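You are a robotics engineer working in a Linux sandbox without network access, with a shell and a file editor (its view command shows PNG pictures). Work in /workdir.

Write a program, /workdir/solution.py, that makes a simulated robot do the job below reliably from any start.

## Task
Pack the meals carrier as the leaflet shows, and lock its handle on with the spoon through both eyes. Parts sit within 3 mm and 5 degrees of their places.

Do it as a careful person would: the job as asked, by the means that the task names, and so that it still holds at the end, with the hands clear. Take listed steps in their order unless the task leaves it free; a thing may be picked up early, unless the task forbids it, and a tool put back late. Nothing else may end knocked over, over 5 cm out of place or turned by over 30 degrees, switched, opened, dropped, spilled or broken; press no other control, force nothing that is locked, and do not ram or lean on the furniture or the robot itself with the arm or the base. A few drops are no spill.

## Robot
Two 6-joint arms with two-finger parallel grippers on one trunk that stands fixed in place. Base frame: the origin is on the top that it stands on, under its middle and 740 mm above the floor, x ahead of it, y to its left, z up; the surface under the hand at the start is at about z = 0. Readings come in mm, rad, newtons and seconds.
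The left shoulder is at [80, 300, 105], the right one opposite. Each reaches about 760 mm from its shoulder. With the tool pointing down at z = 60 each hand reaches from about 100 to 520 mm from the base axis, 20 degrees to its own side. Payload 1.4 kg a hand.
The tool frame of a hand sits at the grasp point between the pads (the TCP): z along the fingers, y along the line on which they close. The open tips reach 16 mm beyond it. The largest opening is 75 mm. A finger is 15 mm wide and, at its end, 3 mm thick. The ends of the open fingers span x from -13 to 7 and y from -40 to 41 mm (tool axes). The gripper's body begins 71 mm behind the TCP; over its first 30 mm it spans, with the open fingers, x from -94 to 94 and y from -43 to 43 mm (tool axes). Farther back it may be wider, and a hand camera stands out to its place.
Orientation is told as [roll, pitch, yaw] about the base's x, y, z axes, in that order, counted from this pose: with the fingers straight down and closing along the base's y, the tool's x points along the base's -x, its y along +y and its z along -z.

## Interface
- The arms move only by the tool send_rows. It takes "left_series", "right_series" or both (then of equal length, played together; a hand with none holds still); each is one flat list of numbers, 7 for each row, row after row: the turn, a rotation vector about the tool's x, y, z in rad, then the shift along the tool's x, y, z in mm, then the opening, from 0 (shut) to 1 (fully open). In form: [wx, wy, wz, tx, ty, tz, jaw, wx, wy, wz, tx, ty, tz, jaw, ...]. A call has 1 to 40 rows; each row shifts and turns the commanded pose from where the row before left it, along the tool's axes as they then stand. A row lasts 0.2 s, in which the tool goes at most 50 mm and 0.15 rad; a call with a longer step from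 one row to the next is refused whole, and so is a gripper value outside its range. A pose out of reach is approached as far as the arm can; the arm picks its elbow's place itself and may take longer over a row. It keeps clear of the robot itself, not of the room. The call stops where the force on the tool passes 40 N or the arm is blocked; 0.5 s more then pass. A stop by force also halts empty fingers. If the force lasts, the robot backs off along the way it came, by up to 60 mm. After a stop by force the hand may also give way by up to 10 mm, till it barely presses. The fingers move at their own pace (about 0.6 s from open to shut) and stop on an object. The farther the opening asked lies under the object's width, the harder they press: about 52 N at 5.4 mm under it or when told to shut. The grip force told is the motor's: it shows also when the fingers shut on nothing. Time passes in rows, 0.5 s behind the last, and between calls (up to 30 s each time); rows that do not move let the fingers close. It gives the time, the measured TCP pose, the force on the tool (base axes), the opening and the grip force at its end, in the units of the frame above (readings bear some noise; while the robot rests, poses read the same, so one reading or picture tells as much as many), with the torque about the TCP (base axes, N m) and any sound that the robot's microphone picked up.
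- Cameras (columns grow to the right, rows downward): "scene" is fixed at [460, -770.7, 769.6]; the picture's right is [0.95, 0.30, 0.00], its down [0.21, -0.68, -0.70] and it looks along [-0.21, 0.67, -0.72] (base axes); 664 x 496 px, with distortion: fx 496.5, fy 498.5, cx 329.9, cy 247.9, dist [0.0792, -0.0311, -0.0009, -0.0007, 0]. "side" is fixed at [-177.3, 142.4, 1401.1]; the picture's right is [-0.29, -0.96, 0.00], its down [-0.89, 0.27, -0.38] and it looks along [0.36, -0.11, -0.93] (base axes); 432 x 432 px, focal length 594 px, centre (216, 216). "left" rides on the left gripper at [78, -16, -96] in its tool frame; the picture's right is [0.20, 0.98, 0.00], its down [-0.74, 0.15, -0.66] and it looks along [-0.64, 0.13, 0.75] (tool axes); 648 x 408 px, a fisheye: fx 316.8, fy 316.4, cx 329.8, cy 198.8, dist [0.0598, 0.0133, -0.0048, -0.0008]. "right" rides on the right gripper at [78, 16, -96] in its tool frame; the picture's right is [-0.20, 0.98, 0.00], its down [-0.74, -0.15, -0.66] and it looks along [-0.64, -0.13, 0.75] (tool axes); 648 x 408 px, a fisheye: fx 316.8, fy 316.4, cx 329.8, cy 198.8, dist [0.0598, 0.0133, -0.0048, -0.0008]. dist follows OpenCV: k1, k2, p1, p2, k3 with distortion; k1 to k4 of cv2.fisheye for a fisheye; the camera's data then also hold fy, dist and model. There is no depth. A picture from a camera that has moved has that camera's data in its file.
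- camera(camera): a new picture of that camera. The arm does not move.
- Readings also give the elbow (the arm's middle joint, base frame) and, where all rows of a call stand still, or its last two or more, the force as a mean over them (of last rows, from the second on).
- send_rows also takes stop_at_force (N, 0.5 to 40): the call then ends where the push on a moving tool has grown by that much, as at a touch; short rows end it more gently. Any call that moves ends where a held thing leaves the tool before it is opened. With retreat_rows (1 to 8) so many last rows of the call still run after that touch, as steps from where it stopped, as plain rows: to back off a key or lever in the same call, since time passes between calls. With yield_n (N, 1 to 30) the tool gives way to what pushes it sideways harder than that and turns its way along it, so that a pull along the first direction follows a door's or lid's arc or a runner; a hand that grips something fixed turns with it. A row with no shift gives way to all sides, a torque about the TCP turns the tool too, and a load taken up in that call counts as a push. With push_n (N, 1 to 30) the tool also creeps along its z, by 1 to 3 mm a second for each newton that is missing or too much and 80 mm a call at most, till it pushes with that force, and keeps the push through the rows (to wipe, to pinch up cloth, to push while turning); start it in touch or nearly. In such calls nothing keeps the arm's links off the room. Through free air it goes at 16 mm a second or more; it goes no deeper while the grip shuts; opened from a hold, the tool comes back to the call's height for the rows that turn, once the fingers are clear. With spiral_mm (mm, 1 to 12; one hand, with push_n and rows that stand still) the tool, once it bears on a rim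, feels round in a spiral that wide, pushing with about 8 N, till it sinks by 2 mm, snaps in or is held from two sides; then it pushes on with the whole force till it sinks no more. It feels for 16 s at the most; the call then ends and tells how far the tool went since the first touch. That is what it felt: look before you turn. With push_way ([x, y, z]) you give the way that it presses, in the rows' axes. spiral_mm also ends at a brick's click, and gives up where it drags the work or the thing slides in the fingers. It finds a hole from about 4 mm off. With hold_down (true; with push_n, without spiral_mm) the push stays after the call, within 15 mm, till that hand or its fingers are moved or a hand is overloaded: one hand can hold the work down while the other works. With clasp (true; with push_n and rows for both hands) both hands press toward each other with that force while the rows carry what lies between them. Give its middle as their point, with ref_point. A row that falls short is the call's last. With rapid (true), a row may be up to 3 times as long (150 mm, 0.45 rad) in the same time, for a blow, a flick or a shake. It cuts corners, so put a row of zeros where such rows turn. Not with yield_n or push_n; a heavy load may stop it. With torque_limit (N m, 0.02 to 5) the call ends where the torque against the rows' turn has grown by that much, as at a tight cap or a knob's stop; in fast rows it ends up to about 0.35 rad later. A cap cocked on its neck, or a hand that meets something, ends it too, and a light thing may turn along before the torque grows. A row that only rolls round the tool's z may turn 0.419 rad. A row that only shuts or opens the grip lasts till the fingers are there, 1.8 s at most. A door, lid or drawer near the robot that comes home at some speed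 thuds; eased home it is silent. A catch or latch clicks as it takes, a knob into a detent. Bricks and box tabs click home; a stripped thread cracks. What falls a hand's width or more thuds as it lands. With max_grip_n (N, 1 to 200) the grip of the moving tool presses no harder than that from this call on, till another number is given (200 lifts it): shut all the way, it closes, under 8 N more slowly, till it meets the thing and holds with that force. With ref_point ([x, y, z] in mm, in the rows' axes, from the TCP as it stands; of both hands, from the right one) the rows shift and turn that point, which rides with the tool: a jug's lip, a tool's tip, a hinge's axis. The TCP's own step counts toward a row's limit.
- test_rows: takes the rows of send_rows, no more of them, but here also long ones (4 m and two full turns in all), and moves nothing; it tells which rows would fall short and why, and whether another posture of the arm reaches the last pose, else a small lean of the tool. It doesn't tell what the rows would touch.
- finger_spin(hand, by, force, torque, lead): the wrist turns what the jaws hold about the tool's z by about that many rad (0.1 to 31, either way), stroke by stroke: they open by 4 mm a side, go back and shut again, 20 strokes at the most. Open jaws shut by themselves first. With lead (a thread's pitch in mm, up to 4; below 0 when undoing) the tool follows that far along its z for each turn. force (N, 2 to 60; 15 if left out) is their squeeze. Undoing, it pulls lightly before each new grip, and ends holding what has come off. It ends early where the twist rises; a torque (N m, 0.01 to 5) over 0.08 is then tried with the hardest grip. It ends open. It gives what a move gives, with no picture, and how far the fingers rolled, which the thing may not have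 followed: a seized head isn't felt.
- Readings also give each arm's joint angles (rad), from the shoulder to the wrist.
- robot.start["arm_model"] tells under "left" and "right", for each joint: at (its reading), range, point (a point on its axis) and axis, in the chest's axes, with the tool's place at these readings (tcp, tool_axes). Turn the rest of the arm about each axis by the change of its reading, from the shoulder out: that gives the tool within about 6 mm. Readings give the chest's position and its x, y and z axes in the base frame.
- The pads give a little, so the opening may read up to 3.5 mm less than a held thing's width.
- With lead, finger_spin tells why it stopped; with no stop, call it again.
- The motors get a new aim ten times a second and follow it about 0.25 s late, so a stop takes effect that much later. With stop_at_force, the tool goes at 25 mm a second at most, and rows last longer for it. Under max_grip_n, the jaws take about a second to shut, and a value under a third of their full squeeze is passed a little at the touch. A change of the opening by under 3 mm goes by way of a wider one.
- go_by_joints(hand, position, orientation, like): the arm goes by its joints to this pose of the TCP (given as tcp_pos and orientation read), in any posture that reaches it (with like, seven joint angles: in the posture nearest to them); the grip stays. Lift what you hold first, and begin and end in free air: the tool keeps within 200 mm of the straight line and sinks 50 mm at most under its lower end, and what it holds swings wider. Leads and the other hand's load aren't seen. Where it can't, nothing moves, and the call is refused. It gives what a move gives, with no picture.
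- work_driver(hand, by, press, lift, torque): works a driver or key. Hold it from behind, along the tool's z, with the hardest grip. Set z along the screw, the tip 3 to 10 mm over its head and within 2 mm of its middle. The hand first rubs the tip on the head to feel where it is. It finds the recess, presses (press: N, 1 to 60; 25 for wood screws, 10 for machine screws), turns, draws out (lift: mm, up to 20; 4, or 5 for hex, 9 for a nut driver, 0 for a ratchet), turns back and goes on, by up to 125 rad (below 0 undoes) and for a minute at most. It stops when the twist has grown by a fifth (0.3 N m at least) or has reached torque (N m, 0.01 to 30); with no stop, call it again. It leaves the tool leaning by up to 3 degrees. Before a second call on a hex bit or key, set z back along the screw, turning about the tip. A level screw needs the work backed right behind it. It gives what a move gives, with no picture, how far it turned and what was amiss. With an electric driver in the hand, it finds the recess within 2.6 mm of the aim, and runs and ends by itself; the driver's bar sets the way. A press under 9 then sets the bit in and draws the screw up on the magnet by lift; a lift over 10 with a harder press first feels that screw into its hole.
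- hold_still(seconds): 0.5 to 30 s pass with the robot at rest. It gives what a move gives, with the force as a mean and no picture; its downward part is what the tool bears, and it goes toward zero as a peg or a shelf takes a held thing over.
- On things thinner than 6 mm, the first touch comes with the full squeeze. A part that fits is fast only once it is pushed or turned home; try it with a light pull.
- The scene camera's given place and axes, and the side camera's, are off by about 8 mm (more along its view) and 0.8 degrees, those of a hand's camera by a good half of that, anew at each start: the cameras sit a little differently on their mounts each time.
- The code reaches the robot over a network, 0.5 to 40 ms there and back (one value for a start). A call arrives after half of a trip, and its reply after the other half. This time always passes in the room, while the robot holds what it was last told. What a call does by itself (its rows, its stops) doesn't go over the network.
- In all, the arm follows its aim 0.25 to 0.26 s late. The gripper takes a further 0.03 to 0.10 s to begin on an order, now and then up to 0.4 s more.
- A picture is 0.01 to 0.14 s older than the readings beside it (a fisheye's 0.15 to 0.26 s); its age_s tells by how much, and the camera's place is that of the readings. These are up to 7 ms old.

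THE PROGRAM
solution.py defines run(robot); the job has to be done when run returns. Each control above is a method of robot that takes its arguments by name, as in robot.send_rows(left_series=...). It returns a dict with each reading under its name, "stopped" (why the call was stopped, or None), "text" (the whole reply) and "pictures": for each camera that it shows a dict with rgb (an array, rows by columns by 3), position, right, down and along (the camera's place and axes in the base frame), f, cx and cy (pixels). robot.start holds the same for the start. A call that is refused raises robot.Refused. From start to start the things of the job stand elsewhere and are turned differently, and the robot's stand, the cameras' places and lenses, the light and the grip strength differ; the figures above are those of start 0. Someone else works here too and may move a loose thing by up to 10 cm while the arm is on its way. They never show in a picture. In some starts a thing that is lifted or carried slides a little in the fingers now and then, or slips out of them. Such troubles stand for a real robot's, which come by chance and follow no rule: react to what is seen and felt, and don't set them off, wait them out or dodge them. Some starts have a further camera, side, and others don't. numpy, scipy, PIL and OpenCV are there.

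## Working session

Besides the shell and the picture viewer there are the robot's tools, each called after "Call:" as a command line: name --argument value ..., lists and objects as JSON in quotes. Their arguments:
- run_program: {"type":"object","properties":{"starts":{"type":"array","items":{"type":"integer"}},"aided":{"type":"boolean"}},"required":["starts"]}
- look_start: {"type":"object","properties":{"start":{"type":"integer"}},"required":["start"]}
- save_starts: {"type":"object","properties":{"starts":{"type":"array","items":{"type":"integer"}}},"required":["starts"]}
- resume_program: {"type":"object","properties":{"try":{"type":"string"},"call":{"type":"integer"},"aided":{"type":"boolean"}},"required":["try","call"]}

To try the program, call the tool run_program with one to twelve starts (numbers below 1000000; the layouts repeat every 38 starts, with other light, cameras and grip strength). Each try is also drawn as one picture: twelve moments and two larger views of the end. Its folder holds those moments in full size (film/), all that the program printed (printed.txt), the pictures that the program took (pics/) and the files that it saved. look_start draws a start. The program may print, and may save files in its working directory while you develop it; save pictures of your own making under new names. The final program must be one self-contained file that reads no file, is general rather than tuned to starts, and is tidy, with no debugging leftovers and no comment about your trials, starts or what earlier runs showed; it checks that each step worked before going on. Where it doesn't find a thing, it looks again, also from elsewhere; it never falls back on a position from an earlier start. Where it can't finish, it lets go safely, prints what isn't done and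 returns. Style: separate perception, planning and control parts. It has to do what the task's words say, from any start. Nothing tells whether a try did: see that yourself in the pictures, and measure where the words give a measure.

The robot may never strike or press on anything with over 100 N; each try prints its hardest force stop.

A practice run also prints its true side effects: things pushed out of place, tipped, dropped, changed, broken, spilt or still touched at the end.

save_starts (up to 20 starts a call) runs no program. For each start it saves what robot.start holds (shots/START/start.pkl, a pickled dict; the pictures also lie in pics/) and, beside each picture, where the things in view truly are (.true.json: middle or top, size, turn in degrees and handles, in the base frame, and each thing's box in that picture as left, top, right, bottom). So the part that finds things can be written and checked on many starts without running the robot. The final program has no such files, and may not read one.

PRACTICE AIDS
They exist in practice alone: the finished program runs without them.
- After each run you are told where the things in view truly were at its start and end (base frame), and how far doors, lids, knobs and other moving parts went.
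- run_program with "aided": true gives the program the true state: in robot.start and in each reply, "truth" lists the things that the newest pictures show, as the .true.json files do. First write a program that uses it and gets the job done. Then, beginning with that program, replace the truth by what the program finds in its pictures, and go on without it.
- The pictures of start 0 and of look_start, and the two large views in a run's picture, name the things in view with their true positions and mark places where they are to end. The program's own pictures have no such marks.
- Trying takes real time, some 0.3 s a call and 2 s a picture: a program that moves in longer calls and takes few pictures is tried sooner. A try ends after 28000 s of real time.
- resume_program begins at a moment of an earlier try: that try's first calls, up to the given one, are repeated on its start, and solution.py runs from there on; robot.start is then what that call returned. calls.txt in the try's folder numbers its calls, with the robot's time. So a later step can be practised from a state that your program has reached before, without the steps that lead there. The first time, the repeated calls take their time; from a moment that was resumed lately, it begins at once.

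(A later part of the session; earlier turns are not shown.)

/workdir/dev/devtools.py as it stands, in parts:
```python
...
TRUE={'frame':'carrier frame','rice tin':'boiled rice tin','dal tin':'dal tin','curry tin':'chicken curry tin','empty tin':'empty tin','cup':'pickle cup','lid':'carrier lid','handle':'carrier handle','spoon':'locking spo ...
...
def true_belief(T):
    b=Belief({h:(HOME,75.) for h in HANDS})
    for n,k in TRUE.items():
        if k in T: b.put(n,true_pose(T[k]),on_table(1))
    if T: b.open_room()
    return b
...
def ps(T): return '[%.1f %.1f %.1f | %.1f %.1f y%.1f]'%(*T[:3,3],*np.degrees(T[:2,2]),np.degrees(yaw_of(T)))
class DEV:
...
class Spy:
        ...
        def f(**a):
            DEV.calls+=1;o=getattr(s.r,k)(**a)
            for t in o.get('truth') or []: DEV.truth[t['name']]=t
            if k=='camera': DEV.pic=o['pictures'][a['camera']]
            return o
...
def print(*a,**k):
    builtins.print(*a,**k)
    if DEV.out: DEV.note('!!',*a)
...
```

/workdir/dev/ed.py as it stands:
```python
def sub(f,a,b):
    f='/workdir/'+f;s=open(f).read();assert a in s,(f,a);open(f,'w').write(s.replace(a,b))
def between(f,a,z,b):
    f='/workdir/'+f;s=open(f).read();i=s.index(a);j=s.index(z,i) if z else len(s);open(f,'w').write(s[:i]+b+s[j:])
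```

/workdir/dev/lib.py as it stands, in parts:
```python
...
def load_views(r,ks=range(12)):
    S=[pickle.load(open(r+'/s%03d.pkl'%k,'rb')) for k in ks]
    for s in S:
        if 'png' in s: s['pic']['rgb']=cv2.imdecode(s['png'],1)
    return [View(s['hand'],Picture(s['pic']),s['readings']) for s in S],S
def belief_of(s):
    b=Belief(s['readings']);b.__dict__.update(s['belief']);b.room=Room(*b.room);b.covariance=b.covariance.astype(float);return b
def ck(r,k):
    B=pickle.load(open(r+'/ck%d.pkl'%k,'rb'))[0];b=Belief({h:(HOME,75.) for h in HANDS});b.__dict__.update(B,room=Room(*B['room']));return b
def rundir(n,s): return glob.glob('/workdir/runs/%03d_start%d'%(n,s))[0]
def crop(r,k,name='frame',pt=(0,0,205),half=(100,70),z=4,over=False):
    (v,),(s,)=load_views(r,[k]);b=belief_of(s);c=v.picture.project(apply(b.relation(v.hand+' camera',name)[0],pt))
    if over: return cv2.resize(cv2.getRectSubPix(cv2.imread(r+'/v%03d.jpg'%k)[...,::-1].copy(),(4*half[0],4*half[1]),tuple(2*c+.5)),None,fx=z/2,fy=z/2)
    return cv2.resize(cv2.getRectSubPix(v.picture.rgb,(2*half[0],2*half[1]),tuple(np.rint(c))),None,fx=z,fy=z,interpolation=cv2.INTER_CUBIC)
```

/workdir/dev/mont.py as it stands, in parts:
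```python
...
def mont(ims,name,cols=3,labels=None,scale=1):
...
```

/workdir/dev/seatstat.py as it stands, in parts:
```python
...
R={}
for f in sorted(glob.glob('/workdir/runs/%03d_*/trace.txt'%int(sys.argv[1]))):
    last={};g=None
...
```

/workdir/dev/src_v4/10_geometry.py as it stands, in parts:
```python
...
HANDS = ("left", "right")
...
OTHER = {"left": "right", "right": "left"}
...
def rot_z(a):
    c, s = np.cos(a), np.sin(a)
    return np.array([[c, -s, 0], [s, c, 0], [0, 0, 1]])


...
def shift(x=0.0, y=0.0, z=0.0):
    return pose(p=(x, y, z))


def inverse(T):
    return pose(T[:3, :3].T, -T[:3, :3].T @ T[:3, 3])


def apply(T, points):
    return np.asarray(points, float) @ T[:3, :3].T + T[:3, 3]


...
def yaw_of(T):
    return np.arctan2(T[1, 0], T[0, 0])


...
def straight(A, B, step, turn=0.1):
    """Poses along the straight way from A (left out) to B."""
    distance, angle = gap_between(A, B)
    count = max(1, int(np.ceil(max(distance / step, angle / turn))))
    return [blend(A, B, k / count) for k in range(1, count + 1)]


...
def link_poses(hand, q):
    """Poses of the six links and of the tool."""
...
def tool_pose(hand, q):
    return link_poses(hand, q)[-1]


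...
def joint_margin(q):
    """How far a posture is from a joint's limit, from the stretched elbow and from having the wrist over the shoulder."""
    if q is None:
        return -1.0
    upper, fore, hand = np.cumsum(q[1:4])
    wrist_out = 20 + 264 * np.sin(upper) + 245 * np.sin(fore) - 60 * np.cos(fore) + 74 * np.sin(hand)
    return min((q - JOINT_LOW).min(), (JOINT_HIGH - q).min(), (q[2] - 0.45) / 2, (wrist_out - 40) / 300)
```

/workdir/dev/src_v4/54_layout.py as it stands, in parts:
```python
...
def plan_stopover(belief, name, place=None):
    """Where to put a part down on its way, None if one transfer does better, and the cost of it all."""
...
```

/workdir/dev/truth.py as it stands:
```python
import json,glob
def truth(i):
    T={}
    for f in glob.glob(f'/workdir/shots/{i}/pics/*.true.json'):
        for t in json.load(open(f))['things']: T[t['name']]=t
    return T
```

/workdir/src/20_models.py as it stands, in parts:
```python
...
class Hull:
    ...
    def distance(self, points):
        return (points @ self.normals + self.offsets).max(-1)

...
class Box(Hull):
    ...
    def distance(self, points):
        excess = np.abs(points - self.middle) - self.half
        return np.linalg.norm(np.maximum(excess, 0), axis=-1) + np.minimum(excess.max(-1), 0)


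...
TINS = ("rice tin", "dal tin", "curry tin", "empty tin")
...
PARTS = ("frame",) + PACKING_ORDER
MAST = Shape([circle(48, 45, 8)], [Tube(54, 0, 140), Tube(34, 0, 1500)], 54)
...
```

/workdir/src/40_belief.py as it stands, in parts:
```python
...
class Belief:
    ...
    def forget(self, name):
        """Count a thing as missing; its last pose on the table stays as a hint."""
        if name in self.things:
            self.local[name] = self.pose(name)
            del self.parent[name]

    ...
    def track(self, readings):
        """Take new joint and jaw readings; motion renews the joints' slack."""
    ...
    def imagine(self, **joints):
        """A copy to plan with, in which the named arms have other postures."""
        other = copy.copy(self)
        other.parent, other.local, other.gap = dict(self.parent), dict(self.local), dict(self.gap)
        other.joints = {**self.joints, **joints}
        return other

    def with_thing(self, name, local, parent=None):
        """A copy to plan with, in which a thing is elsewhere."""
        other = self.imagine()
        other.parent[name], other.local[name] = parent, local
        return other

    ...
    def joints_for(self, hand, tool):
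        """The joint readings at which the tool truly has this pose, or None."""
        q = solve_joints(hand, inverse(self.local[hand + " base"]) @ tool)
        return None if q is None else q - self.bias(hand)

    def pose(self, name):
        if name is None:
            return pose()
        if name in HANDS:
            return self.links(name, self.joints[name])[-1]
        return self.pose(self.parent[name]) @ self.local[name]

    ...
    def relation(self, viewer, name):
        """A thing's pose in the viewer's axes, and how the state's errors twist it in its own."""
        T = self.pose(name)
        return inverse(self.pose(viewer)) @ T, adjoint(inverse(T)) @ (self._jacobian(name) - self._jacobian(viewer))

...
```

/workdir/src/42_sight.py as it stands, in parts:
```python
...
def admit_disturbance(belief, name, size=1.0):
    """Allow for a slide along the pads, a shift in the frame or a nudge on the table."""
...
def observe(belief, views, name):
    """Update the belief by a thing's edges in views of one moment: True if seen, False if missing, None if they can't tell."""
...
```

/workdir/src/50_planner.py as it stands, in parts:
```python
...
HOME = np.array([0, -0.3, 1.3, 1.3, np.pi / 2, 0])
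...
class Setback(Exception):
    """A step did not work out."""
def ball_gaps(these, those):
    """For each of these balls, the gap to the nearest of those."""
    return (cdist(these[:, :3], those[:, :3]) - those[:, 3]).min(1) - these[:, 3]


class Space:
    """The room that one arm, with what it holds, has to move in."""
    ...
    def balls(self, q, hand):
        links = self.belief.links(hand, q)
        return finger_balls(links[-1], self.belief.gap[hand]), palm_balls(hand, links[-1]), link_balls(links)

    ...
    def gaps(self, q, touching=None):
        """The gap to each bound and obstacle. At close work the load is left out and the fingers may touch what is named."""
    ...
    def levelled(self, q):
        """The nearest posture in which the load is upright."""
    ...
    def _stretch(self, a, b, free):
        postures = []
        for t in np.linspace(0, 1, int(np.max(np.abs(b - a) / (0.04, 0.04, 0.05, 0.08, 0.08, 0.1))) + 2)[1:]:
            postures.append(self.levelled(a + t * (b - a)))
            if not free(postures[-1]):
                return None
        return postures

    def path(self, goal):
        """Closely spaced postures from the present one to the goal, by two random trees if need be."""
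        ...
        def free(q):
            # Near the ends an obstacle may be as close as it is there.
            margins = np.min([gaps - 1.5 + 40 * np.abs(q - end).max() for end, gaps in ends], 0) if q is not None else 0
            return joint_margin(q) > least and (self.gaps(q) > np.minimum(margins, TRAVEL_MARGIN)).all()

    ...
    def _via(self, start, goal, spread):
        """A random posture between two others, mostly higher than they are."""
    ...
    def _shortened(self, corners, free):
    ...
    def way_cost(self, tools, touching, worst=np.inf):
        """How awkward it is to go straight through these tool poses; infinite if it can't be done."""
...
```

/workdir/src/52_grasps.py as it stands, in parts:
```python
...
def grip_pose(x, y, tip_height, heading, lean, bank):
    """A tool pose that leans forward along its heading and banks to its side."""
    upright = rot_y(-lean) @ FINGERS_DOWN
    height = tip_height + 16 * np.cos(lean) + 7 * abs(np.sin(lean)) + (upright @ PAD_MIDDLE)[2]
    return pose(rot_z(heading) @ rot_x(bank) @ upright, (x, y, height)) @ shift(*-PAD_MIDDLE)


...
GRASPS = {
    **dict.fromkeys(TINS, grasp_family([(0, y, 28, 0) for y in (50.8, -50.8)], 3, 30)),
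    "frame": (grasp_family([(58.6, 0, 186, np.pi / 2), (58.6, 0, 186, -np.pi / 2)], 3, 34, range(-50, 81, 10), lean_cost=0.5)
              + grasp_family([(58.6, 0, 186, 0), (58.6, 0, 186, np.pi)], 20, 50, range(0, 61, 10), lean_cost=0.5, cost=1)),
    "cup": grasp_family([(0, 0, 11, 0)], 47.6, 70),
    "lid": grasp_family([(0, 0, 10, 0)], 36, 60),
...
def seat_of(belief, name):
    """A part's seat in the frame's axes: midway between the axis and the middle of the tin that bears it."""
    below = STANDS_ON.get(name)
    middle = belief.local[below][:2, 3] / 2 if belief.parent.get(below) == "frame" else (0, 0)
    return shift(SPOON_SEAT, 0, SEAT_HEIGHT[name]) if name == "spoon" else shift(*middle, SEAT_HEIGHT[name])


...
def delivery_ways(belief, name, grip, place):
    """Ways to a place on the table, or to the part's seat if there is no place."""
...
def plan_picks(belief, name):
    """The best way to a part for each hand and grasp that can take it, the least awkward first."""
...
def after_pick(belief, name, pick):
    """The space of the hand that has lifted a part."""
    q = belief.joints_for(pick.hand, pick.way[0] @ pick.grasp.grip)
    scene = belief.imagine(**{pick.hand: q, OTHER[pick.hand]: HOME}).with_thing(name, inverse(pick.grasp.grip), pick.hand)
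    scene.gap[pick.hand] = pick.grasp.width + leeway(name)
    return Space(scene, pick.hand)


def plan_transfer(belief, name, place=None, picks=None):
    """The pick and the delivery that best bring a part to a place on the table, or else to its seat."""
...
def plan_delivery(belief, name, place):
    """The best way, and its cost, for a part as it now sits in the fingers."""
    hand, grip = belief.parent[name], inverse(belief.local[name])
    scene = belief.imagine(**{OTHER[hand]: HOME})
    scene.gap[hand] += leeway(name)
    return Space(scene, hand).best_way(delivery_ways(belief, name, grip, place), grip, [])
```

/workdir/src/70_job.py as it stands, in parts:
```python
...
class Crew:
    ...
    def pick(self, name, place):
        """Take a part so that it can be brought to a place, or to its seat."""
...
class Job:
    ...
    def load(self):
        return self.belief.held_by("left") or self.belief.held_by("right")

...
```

```bash
cd /workdir && export OMP_NUM_THREADS=1 OPENBLAS_NUM_THREADS=1 && cat > /tmp/t.py <<'E'
exec(open('/workdir/dev/lib.py').read())
for i in range(38):
    b=true_belief(truth(i))
    for n in PARTS[:-1]: b.forget(n)
    P=b.pose('spoon');out=[]
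    for ask,bank in((0,0),(0,7),(.12,0),(.12,7),(.24,0),(.24,7),(.36,0),(.36,7)):
        best=(np.inf,'')
        for h in HANDS:
            sc=b.imagine();sc.gap[h]=52;sp=Space(sc,h)
            for lean in range(-20,61,8):
              for bk in {bank,-bank}:
                g=grip_pose(83,0,14,np.pi,*np.radians([lean,bk]))
                for a in {ask,-ask}:
                    T=P@pose(rot_z(a),(83,0,0))@shift(-83)
                    best=min(best,(sp.way_cost([shift(z=78)@T@g,T@g],['spoon'])+4*(np.radians(lean)-.33)**2,h[0]+str(lean)))
        out.append('%4.1f%-4s'%best)
    if not out[0].startswith(' 0.'): print('%2d'%i,P[:2,3],int(np.degrees(yaw_of(P))),' '.join(out))
E
python /tmp/t.py
```

```text
 0 [ 459. -272.] -86  1.8r4    0.8r12   1.9r-4   1.0r20   1.9r12   1.2r20   1.9r20   1.6r20 
 3 [ 455. -272.] -98  1.1r12   0.7r20   1.0r20   0.9r20   1.1r20   1.1r20   1.7r20   1.7r20 
 6 [ 443. -221.] -86  1.2r4    0.7r20   1.2r12   0.9r20   1.1r20   1.1r20   1.5r20   1.5r20 
 7 [ 423. -408.] -101  1.6r4    1.2r12   1.7r4    1.1r20   1.9r4    1.3r20   2.1r12   1.7r20 
10 [ 348. -355.] -87  2.3r-4   2.2r-4   1.4r4    1.7r4    1.4r12   1.4r12   1.8r12   1.8r20 
11 [ 492. -263.] -85  3.1r-4   0.9r12   2.9r-4   1.0r12   2.9r-4   1.2r20   3.1r20   1.6r20 
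12 [ 409. -387.] -81  4.0r-12  3.9r-12  2.6r-4   2.8r-12  2.2r-4   1.9r4    2.6r4    1.9r12 
13 [ 459. -302.] -87  1.8r-4   0.9r12   1.9r-4   1.0r20   2.2r12   1.2r20   2.3r20   1.7r20 
14 [ 450. -272.] -90  1.4r4    0.8r20   1.5r12   0.9r20   1.4r20   1.1r20   1.5r20   1.6r20 
18 [ 486. -214.] -91  2.0r12   0.6r20   1.6r20   0.8r20   1.2r28   1.0r20   1.4r20   1.5r20 
22 [ 441. -211.] -63  2.0r-4   2.3r-4   2.1r-4   1.5r4    2.5r4    1.3r12   3.0r4    1.7r20 
23 [ 415. -247.] -64  2.8r-4   2.9r-12  1.8r4    2.0r4    2.0r4    1.4r12   2.4r4    1.8r20 
24 [ 384. -323.] -89  1.2r4    1.3r4    1.3r12   1.1r12   1.3r12   1.3r20   1.7r20   1.8r20 
28 [ 442. -253.] -90  1.1r4    0.7r20   1.1r12   0.9r20   1.1r20   1.1r20   1.5r20   1.6r20 
29 [ 452. -349.] -101  1.5r4    0.8r20   1.6r12   1.0r20   1.5r20   1.1r20   1.5r20   1.6r20 
30 [ 431. -358.] -99  1.3r4    0.8r12   1.4r4    1.0r20   1.4r12   1.2r20   1.6r20   1.7r20 
31 [455.  85.] -66  inf      inf      inf      3.4r44   3.7r52   2.5r44   3.4r44   2.5r36 
33 [ 461. -282.] -94  1.5r4    0.7r20   1.5r12   0.9r20   1.2r20   1.1r20   1.4r20   1.5r20 
34 [ 380. -251.] -66  2.5r-4   2.4r-4   1.5r4    1.8r4    1.6r4    1.4r12   1.9r12   1.8r20 
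35 [ 446. -280.] -94  1.2r4    0.7r20   1.2r12   0.9r20   1.1r20   1.1r20   1.5r20   1.6r20 
```

```bash
cd /workdir && export OMP_NUM_THREADS=1 OPENBLAS_NUM_THREADS=1 && cat > /tmp/t.py <<'E'
exec(open('/workdir/dev/lib.py').read())
ims=[];L=[]
for st in (41,42,43,44,46,47):
    r=rundir(19,st);n=len(glob.glob(r+'/s*.pkl'))
    for k in range(100,n):
        s=pickle.load(open(r+'/s%03d.pkl'%k,'rb'))
        if s['belief']['parent'].get('spoon') in HANDS and s['hand']!=s['belief']['parent']['spoon']:
            T=belief_of(s).relation('frame','spoon')[0]
            if abs(abs(T[0,3])-51)<4: ims.append(crop(r,k,'spoon',(-75,0,25),(86,66),3));L.append('%d #%d'%(st,k));break
    if st in (42,46,47): ims.append(crop(r,k-1,'spoon',(0,0,25),(86,66),3));L.append('%d #%d'%(st,k-1))
mont(ims,'a.png',3,L)
E
python /tmp/t.py
```

```text
(no output)
```

View /workdir/dev/a.png

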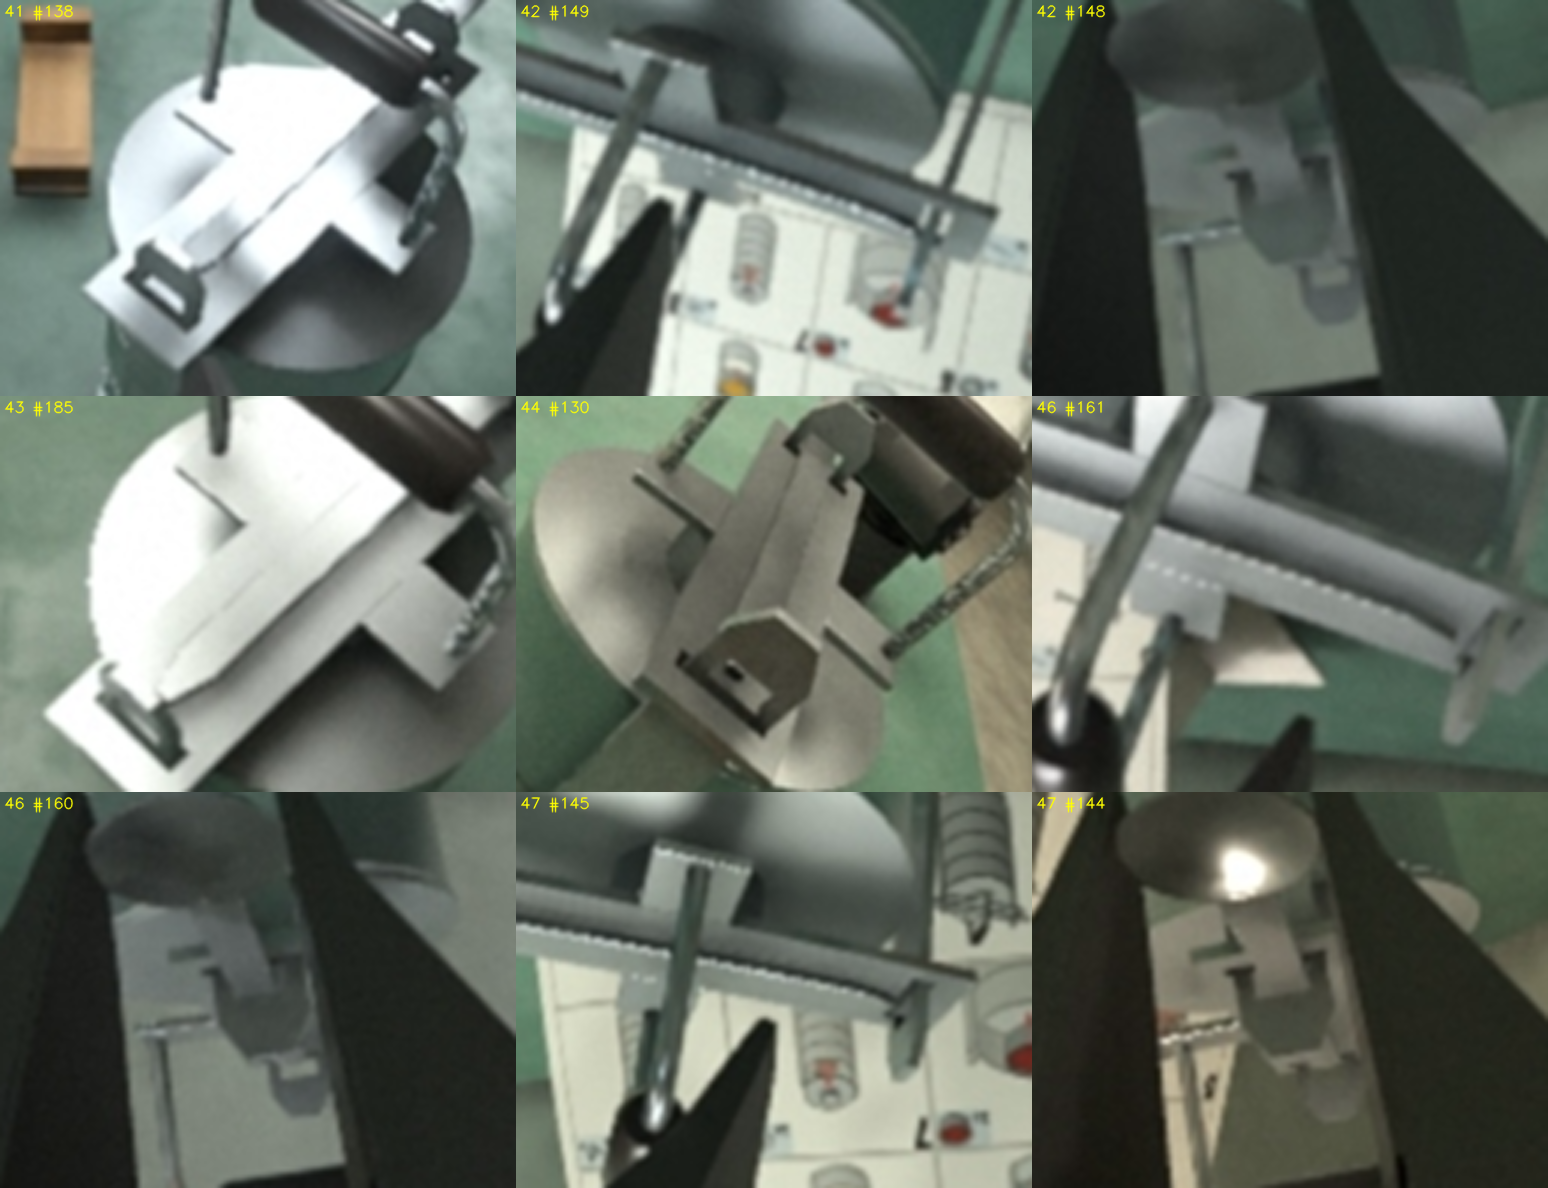

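```bash
cd /workdir && export OMP_NUM_THREADS=1 OPENBLAS_NUM_THREADS=1 && cat > dev/replay.py <<'E'
exec(open('/workdir/dev/lib.py').read())
DEV.quiet=True
def replay(r,name='spoon',last=999):
    n=len(glob.glob(r+'/s*.pkl'));S=[pickle.load(open(r+'/s%03d.pkl'%k,'rb')) for k in range(n)]
    k=next(k for k in range(n) if S[k]['belief']['parent'].get(name) in HANDS);b=belief_of(S[k]);out=[];k0=k;G=None
    BL=[int(l.split()[0]) for l in open(r+'/trace.txt') if 'BLOCKED' in l]
    while k<min(n,k0+last):
        ks=[k,k+1] if k+1<n and S[k+1]['call']==S[k]['call']+1 else [k]
        V,_=load_views(r,ks);s=S[k];p=s['belief']['parent'].get(name)
        if p!=b.parent[name]: break
        b.track(V[0].readings);F=[];DEV.fit=lambda b,v,n,f,d:F.append('%s%s%d:%.2f%s'%(n[0],v.hand[0],f.count,f.support,'D'*int(d)))
        x=abs(b.relation('frame',name)[0][0,3]);names=(name,'frame') if x>100 else ('frame','handle')
        for m in names[:1+(x>100)]: admit_disturbance(b,m,.12)
        for m in names: observe(b,V,m)
        T=b.relation('frame',name)[0];t=S[ks[-1]]['truth'];ts=t[TRUE[name]]
        if abs(T[0,3])<175 and abs(T[1,3])<30:
            C=b.relation(p+' camera',name)[0]
            if G is None: G=C
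            print(k,int(s['t']),' '.join(F),'tip',apply(T,(-104,0,25.2)).round(1),'bowl',apply(T,(83,0,25.2))[1:].round(1),*(('slip',(apply(inverse(G)@C,(-104,0,25))-(-104,0,25)).round(1)) if x>100 else ()),'BLOCKED'*any(0<x-s['t']<4 for x in BL))
        k+=len(ks)
if __name__=='__main__':
    for st in sys.argv[3:]: print('--',st);replay(rundir(int(sys.argv[1]),int(st)),last=int(sys.argv[2]))
E
python dev/replay.py 19 64 46 41 | cut -c1-130 & python dev/replay.py 19 40 47 44 > /tmp/o; wait; cat /tmp/o
```

```text
-- 46
154 1076 sr64:0.71 sl72:0.80 fr96:0.84 fl127:0.69 tip [-64.8  -0.5 203.3] bowl [ -0.4 204. ] slip [ 0. -0.  0.] 
156 1080 sr66:0.73 sl75:0.78 fr91:0.82 fl127:0.68 tip [-64.6  -1.2 201.6] bowl [ -1.4 203.6] slip [ 0.1  0.2 -0.4] 
158 1085 sr66:0.73 sl75:0.76 fr92:0.85 fl127:0.69 tip [-63.8   0.3 207. ] bowl [ -0.  204.8] slip [-0.2 -0.3  2. ] 
160 1106 fr122:0.91 fl102:0.77 hr49:0.68 hl81:0.89 tip [ 51.9  -1.  207.8] bowl [ -1.6 205. ] 
162 1111 fr126:0.91 fl101:0.79 hr48:0.64 hl101:0.92 tip [ 53.1   0.8 206.5] bowl [  0.6 205.5] 
164 1115 fr130:0.88 fl98:0.77 hr49:0.63 hl101:0.92 tip [ 52.4   1.6 206.2] bowl [  0.4 205.4] 
166 1120 fr137:0.88 fl101:0.79 hr50:0.48 hl100:0.87 tip [ 54.8   2.4 205.2] bowl [ -0.6 205.5] BLOCKED
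168 1128 fr137:0.89 fl98:0.79 hr53:0.62 hl101:0.91 tip [ 51.3   3.8 202.8] bowl [ -0.6 204.4] BLOCKED
170 1136 fr141:0.88 fl100:0.78 hr53:0.55 hl101:0.89 tip [ 51.3   3.9 202.5] bowl [ -0.5 204.2] BLOCKED
174 1168 sr66:0.71 sl52:0.92 fr92:0.84 fl183:0.79 tip [-64.7  -0.2 204.9] bowl [  0.1 204.8] slip [-0.9  0.1  3.3] 
176 1187 fr115:0.89 fl125:0.74 hr49:0.49 hl82:0.88 tip [ 53.3  -1.5 205.9] bowl [ -1.5 205.5] 
178 1193 fr142:0.87 fl125:0.77 hr49:0.67 hl102:0.91 tip [ 51.8   0.7 204. ] bowl [  1.4 204.9] 
180 1197 fr122:0.89 fl124:0.72 hr49:0.58 hl85:0.91 tip [ 52.9  -0.7 205.3] bowl [ -1.6 205.1] 
182 1202 fr128:0.89 fl125:0.73 hr50:0.55 hl85:0.89 tip [ 53.8  -0.1 205.1] bowl [ -0.2 206.8] 
186 1234 sr66:0.68 sl85:0.91 fr97:0.85 fl78:0.69 tip [-64.8   0.5 203.1] bowl [  0.2 204.3] slip [-0.3 -0.1  1. ] 
188 1238 sr65:0.75 sl86:0.88 fr89:0.85 fl78:0.71 tip [-63.2  -1.  206.1] bowl [ -0.7 205.1] slip [-0.4 -0.3  1.5] 
190 1257 fr130:0.90 fl100:0.73 hr48:0.63 hl95:0.89 tip [ 53.2   0.2 205.5] bowl [  0.2 204.8] 
192 1263 fr126:0.89 fl100:0.74 hr51:0.61 hl93:0.88 tip [ 52.3  -0.7 204.6] bowl [ -0.4 205.9] 
-- 41
133 936 sr37:0.58 sl55:0.94 fr88:0.80 fl223:0.78 tip [-62.   -1.1 202.7] bowl [ -1.2 205.5] slip [ 0. -0. -0.] 
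135 941 sr36:0.57 sl58:0.97 fr90:0.77 fl221:0.81 tip [-62.8   1.  205.2] bowl [  0.6 205.7] slip [-0.1  0.  -0.4] 
137 960 fr118:0.84 fl86:0.77 hl88:0.75 tip [ 53.8  -1.1 204.3] bowl [ -1.  204.5] 
139 965 fr127:0.83 fl88:0.81 hl87:0.76 tip [ 54.3   2.  207. ] bowl [  0.7 204.6] 
141 969 fr125:0.83 fl88:0.79 hl87:0.75 tip [ 53.2   1.7 208.2] bowl [  0.1 204.5] 
143 976 fr113:0.79 fl76:0.74 hl82:0.72 tip [ 86.    1.2 207.9] bowl [  0.8 204.7] 
-- 47
140 1014 sr59:0.82 sl54:0.95 fr84:0.84 fl145:0.80 tip [ 63.6  -0.2 203.2] bowl [  0.3 204. ] slip [-0. -0. -0.] 
142 1020 sr61:0.79 sl53:0.96 fr86:0.84 fl145:0.81 tip [ 63.7   0.8 205.3] bowl [ -0.1 205.9] slip [-0.  -0.1 -0.4] 
144 1037 fr134:0.89 fl124:0.83 hr50:0.63 hl103:0.89 tip [-53.8   0.1 203.7] bowl [ -1.  204.4] 
146 1041 fr128:0.86 fl134:0.83 hr49:0.57 hl105:0.88 tip [-52.6   0.7 204.9] bowl [  0.3 203.9] 
148 1046 fr136:0.86 fl134:0.84 hr47:0.61 hl104:0.90 tip [-54.1  -0.3 204.8] bowl [ -0.6 204.2] 
150 1050 fr139:0.85 fl134:0.84 hr49:0.59 hl87:0.89 tip [-53.2  -0.8 207.2] bowl [ -0.2 205.1] 
152 1057 fr122:0.83 fl125:0.82 hr44:0.71 hl99:0.89 tip [-84.6  -0.4 205.6] bowl [  0.1 204.3] 
156 1091 sr60:0.81 sl57:0.94 fr98:0.82 fl170:0.84 tip [ 65.6  -3.7 204.2] bowl [ -0.9 205.4] slip [-0.2 -0.3 -3. ] 
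158 1095 sr59:0.80 sl56:0.96 fr91:0.82 fl170:0.84 tip [ 65.8   0.1 203.5] bowl [ -0.9 205.6] slip [-0.  -0.2 -4. ] BLOCKED
160 1103 sr59:0.77 sl57:0.96 fr91:0.81 fl163:0.81 tip [ 67.1   0.3 204.9] bowl [  1.5 204.9] slip [ 0.1 -0.2 -3. ] 
162 1124 fr138:0.85 fl92:0.70 hr50:0.58 hl79:0.82 tip [-52.3  -1.5 204.5] bowl [ -0.4 205.2] 
164 1128 fr140:0.87 fl92:0.70 hr47:0.55 hl78:0.83 tip [-52.4  -1.3 205. ] bowl [ -0.7 204.3] 
166 1136 fr135:0.86 fl92:0.71 hr46:0.63 hl78:0.83 tip [-53.2  -0.1 205.8] bowl [  0.1 204.1] 
168 1140 fr140:0.82 fl90:0.74 hr43:0.55 hl78:0.83 tip [-53.6  -1.2 207.6] bowl [ -0.4 204.4] 
170 1147 fr107:0.83 fl83:0.75 hr39:0.57 hl75:0.85 tip [-85.    0.3 208.3] bowl [  0.4 205.3] 
-- 44
119 866 sr74:0.70 sl50:0.97 fr91:0.86 fl195:0.79 tip [-63.2   0.2 206. ] bowl [  0.3 204.7] slip [-0. -0.  0.] 
121 871 sr72:0.67 sl50:0.97 fr89:0.76 fl195:0.78 tip [-63.3  -2.3 206.5] bowl [ -1.7 206.1] slip [-0.  -0.5 -1.3] 
123 876 sr69:0.68 sl48:0.96 fr96:0.87 fl194:0.82 tip [-63.9   0.9 205.5] bowl [  1.1 204.4] slip [ 0.1 -1.  -0.5] BLOCKED
125 884 sr72:0.72 sl50:0.97 fr96:0.83 fl194:0.80 tip [-65.9   1.5 201.9] bowl [  5.4 204.2] slip [ 0.3 -0.2 -2.5] 
127 888 sr71:0.71 sl50:0.97 fr104:0.90 fl194:0.81 tip [-63.3   0.9 205.5] bowl [  0.4 204.5] slip [ 0.4 -1.  -1.2] 
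129 910 fr126:0.90 fl151:0.82 hl108:0.87 tip [ 53.9  -0.8 205.1] bowl [ -0.3 204.7] 
131 915 fr133:0.91 fl152:0.82 hr25:0.60 hl104:0.87 tip [ 53.2   1.5 203.7] bowl [  0.2 205.1] 
133 920 fr136:0.90 fl149:0.82 hr26:0.59 hl105:0.83 tip [ 52.9   0.7 202.4] bowl [ -0.4 205.1] 
135 924 fr137:0.89 fl150:0.82 hr31:0.63 hl106:0.84 tip [ 52.1   1.8 201.1] bowl [ -0.5 205.7] 
137 930 fr137:0.86 fl150:0.84 hr36:0.60 hl107:0.86 tip [ 52.5   1.9 199.3] bowl [ -0.7 205.4] 
139 934 fr139:0.87 fl150:0.81 hr37:0.63 hl106:0.86 tip [ 52.3   1.5 197.3] bowl [ -0.7 205.3] 
143 969 sr70:0.69 sl50:0.91 fr90:0.81 fl217:0.78 tip [-64.3  -0.9 203. ] bowl [  0.4 204.2] slip [ 0.3  0.1 -0. ] 
145 974 sr74:0.74 sl45:0.93 fr99:0.88 fl217:0.78 tip [-68.4  -1.9 200.9] bowl [ -0.4 203.4] slip [ 0.   0.5 -0.8] 
147 979 sr70:0.68 sl50:0.93 fr94:0.87 fl218:0.78 tip [-64.   -0.5 206.4] bowl [ -0.9 204.6] slip [ 0.4 -0.  -0.8] 
149 984 sr71:0.65 sl50:0.91 fr107:0.83 fl217:0.77 tip [-62.7   1.1 205.6] bowl [  0.8 204.2] slip [ 0.5 -0.4 -0.3] 
151 988 sr65:0.72 sl46:0.92 fr97:0.91 fl218:0.80 tip [-63.2  -1.5 202.3] bowl [ -0.3 204.2] slip [ 1.2 -0.1 -2.3] 
153 992 sr70:0.68 sl50:0.93 fr96:0.86 fl218:0.79 tip [-63.5  -0.8 203.3] bowl [ -0.6 203.8] slip [ 0.7  0.3 -3.7] 
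155 1009 fr126:0.91 fl142:0.77 hl85:0.68 tip [ 54.   -0.9 203.5] bowl [ -0.1 204. ] 
```

```bash
cd /workdir && export OMP_NUM_THREADS=1 OPENBLAS_NUM_THREADS=1 && dev/tr 19 45 596 660 0; dev/tr 19 50 505 560 0; dev/tr 19 48 0 2000 0 | grep "layout\|ERRAND\|SEATED\|ck" | head -40
```

```text
 608 gate [-0.4 -1.3 -0.3] 5
 612 right grip 3.2
 620 cost 0.2
 620 !! Setback: no free path for the right arm
 620 == ck6 call 361
 626 ERRAND empty tin seat
 626 cost 0.2
 626 !! Setback: no free path for the right arm
 626 == ck7 call 362
 632 ERRAND empty tin seat
 632 cost 0.2
 632 !! Setback: no free path for the right arm
 632 == ck8 call 363
 637 ERRAND empty tin [255.0 -528.5 0.0 | 0.0 0.0 y-0.6]
 637 cost 0.0
 649 gate [-0.9 -0.2 -1. ] 5
 653 held [255.6 -529.7 1.1 | 0.1 0.4 y-0.7]
 508 gate [ 0.7 0.4 -0.9] 4
 512 held [0.8 1.1 47.6 | -0.2 0.1 y-110.2]
 530 SEATED dal tin 0.60 [1.6 0.8 46.9 | -0.2 0.1 y-110.1] true [ 1.4 -0.2 71. ] 0 [440.0, -49.0, 110.0] -126.0
 530 == ck3 call 240
 530 ERRAND curry tin seat
 543 !! REPLY t=542.7 None {'right hand out of reach, approached as far as the arm can': "row 1 (row 1: the arm would me
 543 !! Setback: the right arm stopped: right hand out of reach, approached as far as the arm can
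 543 == ck4 call 249
 548 ERRAND curry tin seat
 548 !! Setback: the curry tin has moved
 548 == ck5 call 255
 548 ERRAND curry tin seat
 0 == ck0 call 0
 98 layout tot 10.1 frame(300,120,65) [1.1 1.2 1. 2.1 0.8 2.9 0.5 0.5 3.6]
 98 ERRAND frame [300.0 120.0 0.0 | 0.0 0.0 y66.0]
 190 == ck1 call 82
 190 layout tot 8.4 [1.2 1. 2.1 0.8 3. 0.6 0.5 3.7]
 190 ERRAND rice tin seat
 301 !! Setback: something is in the way of the right hand
 301 == ck2 call 136
 316 ERRAND rice tin seat
 380 SEATED rice tin 0.47 [1.2 -0.8 4.7 | 0.2 -0.2 y-120.1] true [ 1.3 -0.5 29. ] 0 [299.0, 120.0, 110.0] 66.0
 380 == ck3 call 195
 380 ERRAND dal tin seat
 482 SEATED dal tin 0.84 [2.3 -1.1 47.2 | 0.1 0.1 y-0.1] true [ 2.6 -1. 71. ] 0 [299.0, 120.0, 110.0] 66.0
 482 !! Setback: the dal tin does not sit right
 482 == ck4 call 269
 503 SEATED dal tin 0.90 [2.5 -0.9 47.1 | -0.0 -0.0 y-0.1] true [ 2.6 -1. 71. ] 0 [299.0, 120.0, 110.0] 66.0
 503 ERRAND dal tin seat
 603 SEATED dal tin 0.35 [0.7 -0.8 46.8 | 0.1 -0.0 y-0.1] true [ 1.3 -0.5 71. ] 0 [299.0, 120.0, 110.0] 66.0
 603 == ck5 call 348
 603 ERRAND curry tin seat
 701 SEATED curry tin 0.37 [0.6 -1.0 89.2 | 0.1 -0.1 y-40.3] true [ 0.4 -0.9 113. ] 0 [299.0, 120.0, 110.0] 66.0
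 701 == ck6 call 413
 701 ERRAND empty tin seat
 817 SEATED empty tin 0.19 [0.4 -0.0 131.5 | 0.1 -0.3 y70.0] true [ 1.3 -0.5 155. ] 0 [299.0, 120.0, 110.0] 66.0
 817 == ck7 call 493
 817 ERRAND cup seat
 817 !! Setback: no hand can bring the cup to its place
 817 == ck8 call 493
 817 ERRAND cup seat
 817 !! Setback: no hand can bring the cup to its place
 817 == ck9 call 493
 817 ERRAND cup seat
 817 !! Setback: no hand can bring the cup to its place
 817 == ck10 call 493
 817 ERRAND cup seat
 817 !! Setback: no hand can bring the cup to its place
 817 == ck11 call 493
 817 ERRAND cup seat
 817 !! Setback: no hand can bring the cup to its place
 817 == ck12 call 493
```

```bash
cd /workdir && export OMP_NUM_THREADS=1 OPENBLAS_NUM_THREADS=1 && grep -h "REPLY" runs/019_start50/trace.txt; cat > /tmp/t.py <<'E'
exec(open('/workdir/dev/lib.py').read())
def names(sp): return ['floor','right','left','far']+[o[0] for o in sp.obstacles]+['other','self']
b=ck(rundir(19,48),7);print(ps(b.pose('frame')),ps(b.pose('cup')))
t=plan_transfer(b,'cup');print(t.cost,t.pick.hand,t.pick.cost)
P=plan_picks(b,'cup')
for p in P:
    t=plan_transfer(b,'cup',None,[p]);o=''
    if t.pick:
        sp=after_pick(b,'cup',p);qs=[sp.belief.joints[p.hand]]+[b.joints_for(p.hand,T@p.grasp.grip) for T in t.delivery]
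        for q in qs: g=sp.gaps(q,[] if q is qs[-1] else None);o+='\n    %s m%.2f %s %.1f'%(q,joint_margin(q),names(sp)[g.argmin()],g.min())
        try: o+=' path %d'%len(sp.path(qs[1]))
        except Setback: o+=' NOPATH'
    print(p.hand,np.degrees(np.arccos(-p.grasp.grip[2,2])).round(),'%.1f %.1f'%(p.cost,t.cost),o)
b=ck(rundir(19,45),6);print(ps(b.pose('frame')),ps(b.pose('empty tin')));way,c=plan_delivery(b,'empty tin',None);sp=Space(b,'right')
for q in (b.joints['right'],b.joints_for('right',way[0]@inverse(b.local['empty tin']))): g=sp.gaps(q);print(q,joint_margin(q),[(n,round(x)) for n,x in zip(names(sp),g) if x<25])
print([(n,b.pose(n)[:2,3].round()) for n in b.things],ps(way[0]))
L=pickle.load(open(rundir(19,50)+'/log.pkl','rb'))[0];b=ck(rundir(19,50),4);sp=Space(b,'right')
for l in L:
    if 528<l[0]<549: g=sp.gaps(l[2]);print(l[0],l[1],l[2],l[3],names(sp)[g.argmin()],g.min().round())
E
python /tmp/t.py
```

```text
 543 !! REPLY t=542.7 None {'right hand out of reach, approached as far as the arm can': "row 1 (row 1: the arm would meet the robot's body; short by 7.0 mm and 0.0 rad)"}
[300.0 120.8 0.0 | -0.0 0.0 y65.9] [250.2 -91.3 0.0 | 0.0 0.0 y0.0]Traceback (most recent call last):
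  File "/tmp/t.py", line 4, in <module>
    t=plan_transfer(b,'cup');print(t.cost,t.pick.hand,t.pick.cost)
                                          ^^^^^^^^^^^
AttributeError: 'NoneType' object has no attribute 'hand'
```

```bash
cd /workdir && export OMP_NUM_THREADS=1 OPENBLAS_NUM_THREADS=1 && sed -i 's/^t=plan_transfer(b,.cup.);.*//' /tmp/t.py && cat >> /tmp/t.py <<'E'
for k in (1,7):
  b=ck(rundir(19,48),k)
  if k==1:
    for n in TINS: b=b.with_thing(n,seat_of(b,n),'frame')
  print(k,plan_stopover(b,'cup'))
  for h in HANDS:
    for g in GRASPS['cup']:
        sc=b.imagine(**{OTHER[h]:HOME}).with_thing('cup',inverse(g.grip),h);sc.gap[h]=g.width+9;sp=Space(sc,h);best=(-99,)
        for _,way in delivery_ways(b,'cup',g.grip,None):
            qs=[b.joints_for(h,T@g.grip) for T in way[:1]+straight(*way,20)]
            m=min(map(joint_margin,qs))
            if m>0:
                G=np.array([sp.gaps(q,[]) for q in qs]);best=max(best,(round(G.min(),1),names(sp)[G.min(0).argmin()],G.min(1).argmin(),round(m,2),int(np.degrees(yaw_of(inverse(b.pose('frame'))@way[0])))))
        print('  ',h,np.degrees(np.arccos(-g.grip[2,2])).round(),*best)
E
python /tmp/t.py
```

```text
[300.0 120.8 0.0 | -0.0 0.0 y65.9] [250.2 -91.3 0.0 | 0.0 0.0 y0.0]
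left 20.0 0.0 inf 
right 20.0 0.0 inf 
right 12.0 0.1 inf 
left 28.0 0.1 inf 
right 28.0 0.1 inf 
left 12.0 0.2 inf 
right 4.0 0.3 inf 
left 36.0 0.4 inf 
right 36.0 0.4 inf 
left 44.0 0.8 inf 
right 44.0 0.8 inf 
left 52.0 2.0 inf 
right 52.0 2.0 inf 
left 4.0 2.1 inf 
[299.3 79.7 -0.0 | -0.0 0.0 y63.6] [247.9 -530.4 77.7 | 0.5 -0.3 y-0.6]
[-0.71 -0.21  2.04  0.82  1.56 -0.  ] 0.7069062617899154 []
[1.35 0.53 0.82 1.3  1.65 0.22] 0.18346540787452628 []
[('frame', array([299.,  80.])), ('rice tin', array([300.,  80.])), ('dal tin', array([300.,  80.])), ('curry tin', array([300.,  80.])), ('empty tin', array([ 248., -530.])), ('cup', array([ 504., -383.])), ('lid', array([366., 223.])), ('handle', array([428., -45.])), ('spoon', array([ 422., -411.])), ('rest', array([ 423., -408.])), ('leaflet', array([651., -91.]))] [209.9 124.4 164.9 | -0.0 0.0 y103.6]
529.0 right [ 0.89  0.46  1.22  1.19  1.46 -0.39] [ 0.89  0.47  1.2   1.21  1.46 -0.4 ] frame 40.0
530.1 right [ 0.93  0.46  1.22  1.19  1.47 -0.36] [ 0.93  0.46  1.22  1.2   1.47 -0.36] frame 40.0
534.2 right [ 1.45  0.28  1.63  0.39  1.46 -0.09] [ 1.45  0.29  1.62  0.4   1.46 -0.09] mast 33.0
535.8 right [ 1.46  0.27  1.64  0.38  1.45 -0.09] [ 1.45  0.28  1.63  0.39  1.46 -0.09] mast 31.0
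536.9 right [ 1.46  0.28  1.68  0.33  1.45 -0.1 ] [ 1.46  0.28  1.67  0.34  1.46 -0.09] mast 32.0
538.0 right [ 1.45  0.29  1.72  0.28  1.45 -0.09] [ 1.45  0.29  1.72  0.28  1.46 -0.09] floor 30.0
539.1 right [ 1.46  0.3   1.76  0.24  1.45 -0.09] [ 1.46  0.3   1.75  0.24  1.46 -0.09] floor 16.0
540.7 right [ 1.45  0.32  1.79  0.19  1.45 -0.09] [ 1.45  0.32  1.78  0.19  1.46 -0.09] floor 3.0
541.8 right [ 1.46  0.33  1.83  0.14  1.46 -0.09] [ 1.46  0.33  1.82  0.14  1.46 -0.09] floor -10.0
542.7 right [ 1.45  0.35  1.84  0.11  1.46 -0.09] [ 1.46  0.33  1.82  0.14  1.46 -0.09] floor -17.0
543.8 right [ 1.46  0.31  1.79  0.19  1.46 -0.09] [ 1.46  0.33  1.79  0.19  1.46 -0.09] floor 8.0
544.9 right [ 1.45  0.29  1.75  0.24  1.46 -0.09] [ 1.46  0.3   1.75  0.23  1.45 -0.09] floor 26.0
546.0 right [ 1.46  0.28  1.72  0.29  1.46 -0.09] [ 1.46  0.3   1.71  0.29  1.46 -0.09] mast 31.0
547.1 right [ 1.45  0.27  1.68  0.34  1.46 -0.1 ] [ 1.45  0.29  1.67  0.34  1.46 -0.09] mast 32.0
548.1 right [ 1.46  0.26  1.64  0.39  1.46 -0.1 ] [ 1.46  0.28  1.63  0.39  1.46 -0.09] mast 31.0
1 (None, np.float64(2.966900203659868))
   left 20.0 2.2 frame 6 0.01 -100
   left 12.0 -99
   left 28.0 4.8 frame 6 0.17 -90
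   left 4.0 -99
   left 36.0 4.1 empty tin 6 0.33 -90
   left 44.0 2.6 empty tin 6 0.53 -100
   left 52.0 -2.3 empty tin 6 0.54 -80
   right 20.0 -99
   right 12.0 -99
   right 28.0 -99
   right 4.0 -99
   right 36.0 -99
   right 44.0 -5.2 frame 6 0.23 0
   right 52.0 -3.6 frame 6 0.38 -20
7 (None, inf)
   left 20.0 -9.2 curry tin 6 0.01 -100
   left 12.0 -99
   left 28.0 -9.1 curry tin 6 0.18 -110
   left 4.0 -99
   left 36.0 -9.2 curry tin 6 0.35 -100
   left 44.0 -9.2 curry tin 6 0.53 -100
   left 52.0 -9.3 curry tin 6 0.51 -120
   right 20.0 -99
   right 12.0 -99
   right 28.0 -99
   right 4.0 -99
   right 36.0 -99
   right 44.0 -9.3 curry tin 6 0.23 0
   right 52.0 -9.4 curry tin 6 0.37 10
```

```bash
cd /workdir && export OMP_NUM_THREADS=1 OPENBLAS_NUM_THREADS=1 && grep -h "robot's body" runs/*/trace.txt runs/*/printed.txt runs/*/calls.txt | cut -c1-200 | sort -u | head; cat > /tmp/t.py <<'E'
exec(open('/workdir/dev/lib.py').read())
def names(sp): return ['floor','right','left','far']+[o[0] for o in sp.obstacles]+['other','self']
b=ck(rundir(19,50),4);sp=Space(b,'right');q=np.array([1.455,0.335,1.83,0.135,1.46,-0.09])
for B in sp.balls(q,'right'):
    d=MAST.distance(B[:,:3])-B[:,3];k=d.argsort()[:2];print(B[k].round(),d[k],ball_gaps(B,sp.others).min())
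print(tool_pose('right',q)[:3,3],b.pose('curry tin')[:3,3],b.joints['left'],[T[:3,3].round() for T in link_poses('right',q)])
b=ck(rundir(19,45),6);way,c=plan_delivery(b,'empty tin',None);sp=Space(b,'right');goal=b.joints_for('right',way[0]@inverse(b.local['empty tin']))
import collections;C=collections.Counter();g0=sp.gaps
def gaps(q,t=None):
    g=g0(q,t);C[names(sp)[g.argmin()] if g.min()<18 else 'ok']+=1;return g
sp.gaps=gaps
for k in range(4):
    t=time.time()
    try: P=sp.path(goal);print(len(P))
    except Setback: print('fail')
    print(time.time()-t,C);C.clear()
print(b.joints['left'])
E
python /tmp/t.py
```

```text
 543 !! REPLY t=542.7 None {'right hand out of reach, approached as far as the arm can': "row 1 (row 1: the arm would meet the robot's body; short by 7.0 mm and 0.0 rad)"}
REPLY t=542.7 None {'right hand out of reach, approached as far as the arm can': "row 1 (row 1: the arm would meet the robot's body; short by 7.0 mm and 0.0 rad)"}
{'left hand out of reach, approached as far as the arm can': "row 4 (row 4: the arm would meet the robot's body; short by 4.0 mm and 0.07 rad)", "left joints allow a turn about the tool's z of": [0.0,
[[ 90. 134. 105.  12.]
 [ 90. 145.  93.  12.]] [ 95.07 104.86] 43.79598307697255
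[[ 99.  43.  72.  22.]
 [103.  57.  92.   8.]] [31.91 55.73] 66.68685393101342
[[102. -25. 308.  36.]
 [106.   7. 285.  36.]] [35.12 36.28] 91.92724785211811
[102.59 191.32  74.48] [167.49 185.96   0.  ] [-0.   -0.31  1.31  1.3   1.57  0.  ] [array([  60., -300.,  105.]), array([  62., -280.,  105.]), array([  72., -194.,  354.]), array([100.,  41., 267.]), array([106.,  96., 218.]), array([106.,  96., 218.]), array([103., 191.,  74.])]
fail
3.957327127456665 Counter({'ok': 3915, 'frame': 151, 'floor': 63, 'curry tin': 9, 'self': 5, 'handle': 2, 'mast': 2, 'dal tin': 1, 'right': 1})
fail
4.3602073192596436 Counter({'ok': 4146, 'frame': 205, 'curry tin': 77, 'floor': 61, 'self': 7, 'mast': 5})
fail
4.471966028213501 Counter({'ok': 4471, 'frame': 169, 'floor': 58, 'mast': 12, 'self': 5, 'curry tin': 4, 'other': 1, 'leaflet': 1, 'handle': 1, 'dal tin': 1})
83
3.798814296722412 Counter({'ok': 3582, 'frame': 170, 'floor': 47, 'self': 9, 'mast': 7, 'curry tin': 5, 'right': 1, 'other': 1})
[-0.01 -0.3   1.31  1.29  1.57 -0.  ]
```

```bash
cd /workdir && export OMP_NUM_THREADS=1 OPENBLAS_NUM_THREADS=1 && cat > /tmp/e.py <<'E'
exec(open('/workdir/dev/ed.py').read())
f='src/50_planner.py'
between(f,'    def _stretch','    def path','''    def _stretch(self, a, b, free):
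        """The free part of the direct way between two postures, and whether that is all of it."""
        postures = []
        for t in np.linspace(0, 1, int(np.max(np.abs(b - a) / (0.04, 0.04, 0.05, 0.08, 0.08, 0.1))) + 2)[1:]:
            q = self.levelled(a + t * (b - a))
            if not free(q):
                return postures, False
            postures.append(q)
        return postures, True

    def _grow(self, tree, target, free):
        """Grow a tree, a list of branches, toward a posture: the branch that comes nearest, and whether it gets there."""
        branch = min(tree, key=lambda branch: np.abs(branch[-1] - target) @ (3, 3, 3, 1, 1, 1))
        postures, whole = self._stretch(branch[-1], target, free)
        if whole or len(postures) > 2:
            branch = branch + [target if whole else postures[2 * len(postures) // 3 - 1]]
            tree.append(branch)
        return branch, whole

''')
between(f,'        trees = ([[start]]','        raise Setback(f"no free path','''        trees = ([[start]], [[goal]])
        for count in range(1500):
            way = -1 if count % 2 else 1
            via = self._via(start, goal, min(1.0, 0.15 + count / 80)) if count else goal
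            if not count or free(via):
                branch, _ = self._grow(trees[::way][0], via, free)
                other, met = self._grow(trees[::way][1], branch[-1], free)
                if met:
                    return self._shortened((branch[:-1] + other[::-1])[::way], free)
''')
between(f,'                stretch = self._stretch(corners[k]','                    break','''                stretch, whole = self._stretch(corners[k], corners[far], free if far > k + 1 else lambda q: q is not None)
                if whole:
''')
E
python /tmp/e.py; sed -i 's/for k in range(4)/for k in range(8)/; s/print(len(P))/print(len(P),[tuple((tool_pose("right",q)@b.local["empty tin"])[:3,3].astype(int).tolist()) for q in P[::-12]])/; s/print(time.time()-t,C)/print(time.time()-t)/' /tmp/t.py; python /tmp/t.py | tail -17
```

```text
fail
3.3838577270507812
78 [(210, 124, 166), (170, 62, 159), (175, -40, 94), (261, -115, 80), (329, -222, 79), (343, -352, 79), (296, -477, 79)]
1.507338285446167
70 [(210, 124, 166), (186, 13, 203), (219, -104, 130), (295, -194, 115), (328, -311, 101), (309, -436, 88)]
0.9681589603424072
fail
3.1643288135528564
fail
3.3429644107818604
74 [(210, 124, 166), (194, 59, 160), (199, -41, 134), (302, -132, 120), (352, -260, 107), (340, -397, 94), (268, -514, 81)]
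1.553006887435913
74 [(210, 124, 166), (181, 48, 168), (198, -53, 178), (298, -138, 155), (350, -262, 131), (340, -397, 107), (268, -514, 82)]
2.169762134552002
68 [(210, 124, 166), (179, 0, 223), (248, -82, 210), (335, -188, 176), (360, -325, 140), (316, -460, 103)]
2.0470774173736572
[-0.01 -0.3   1.31  1.29  1.57 -0.  ]
```

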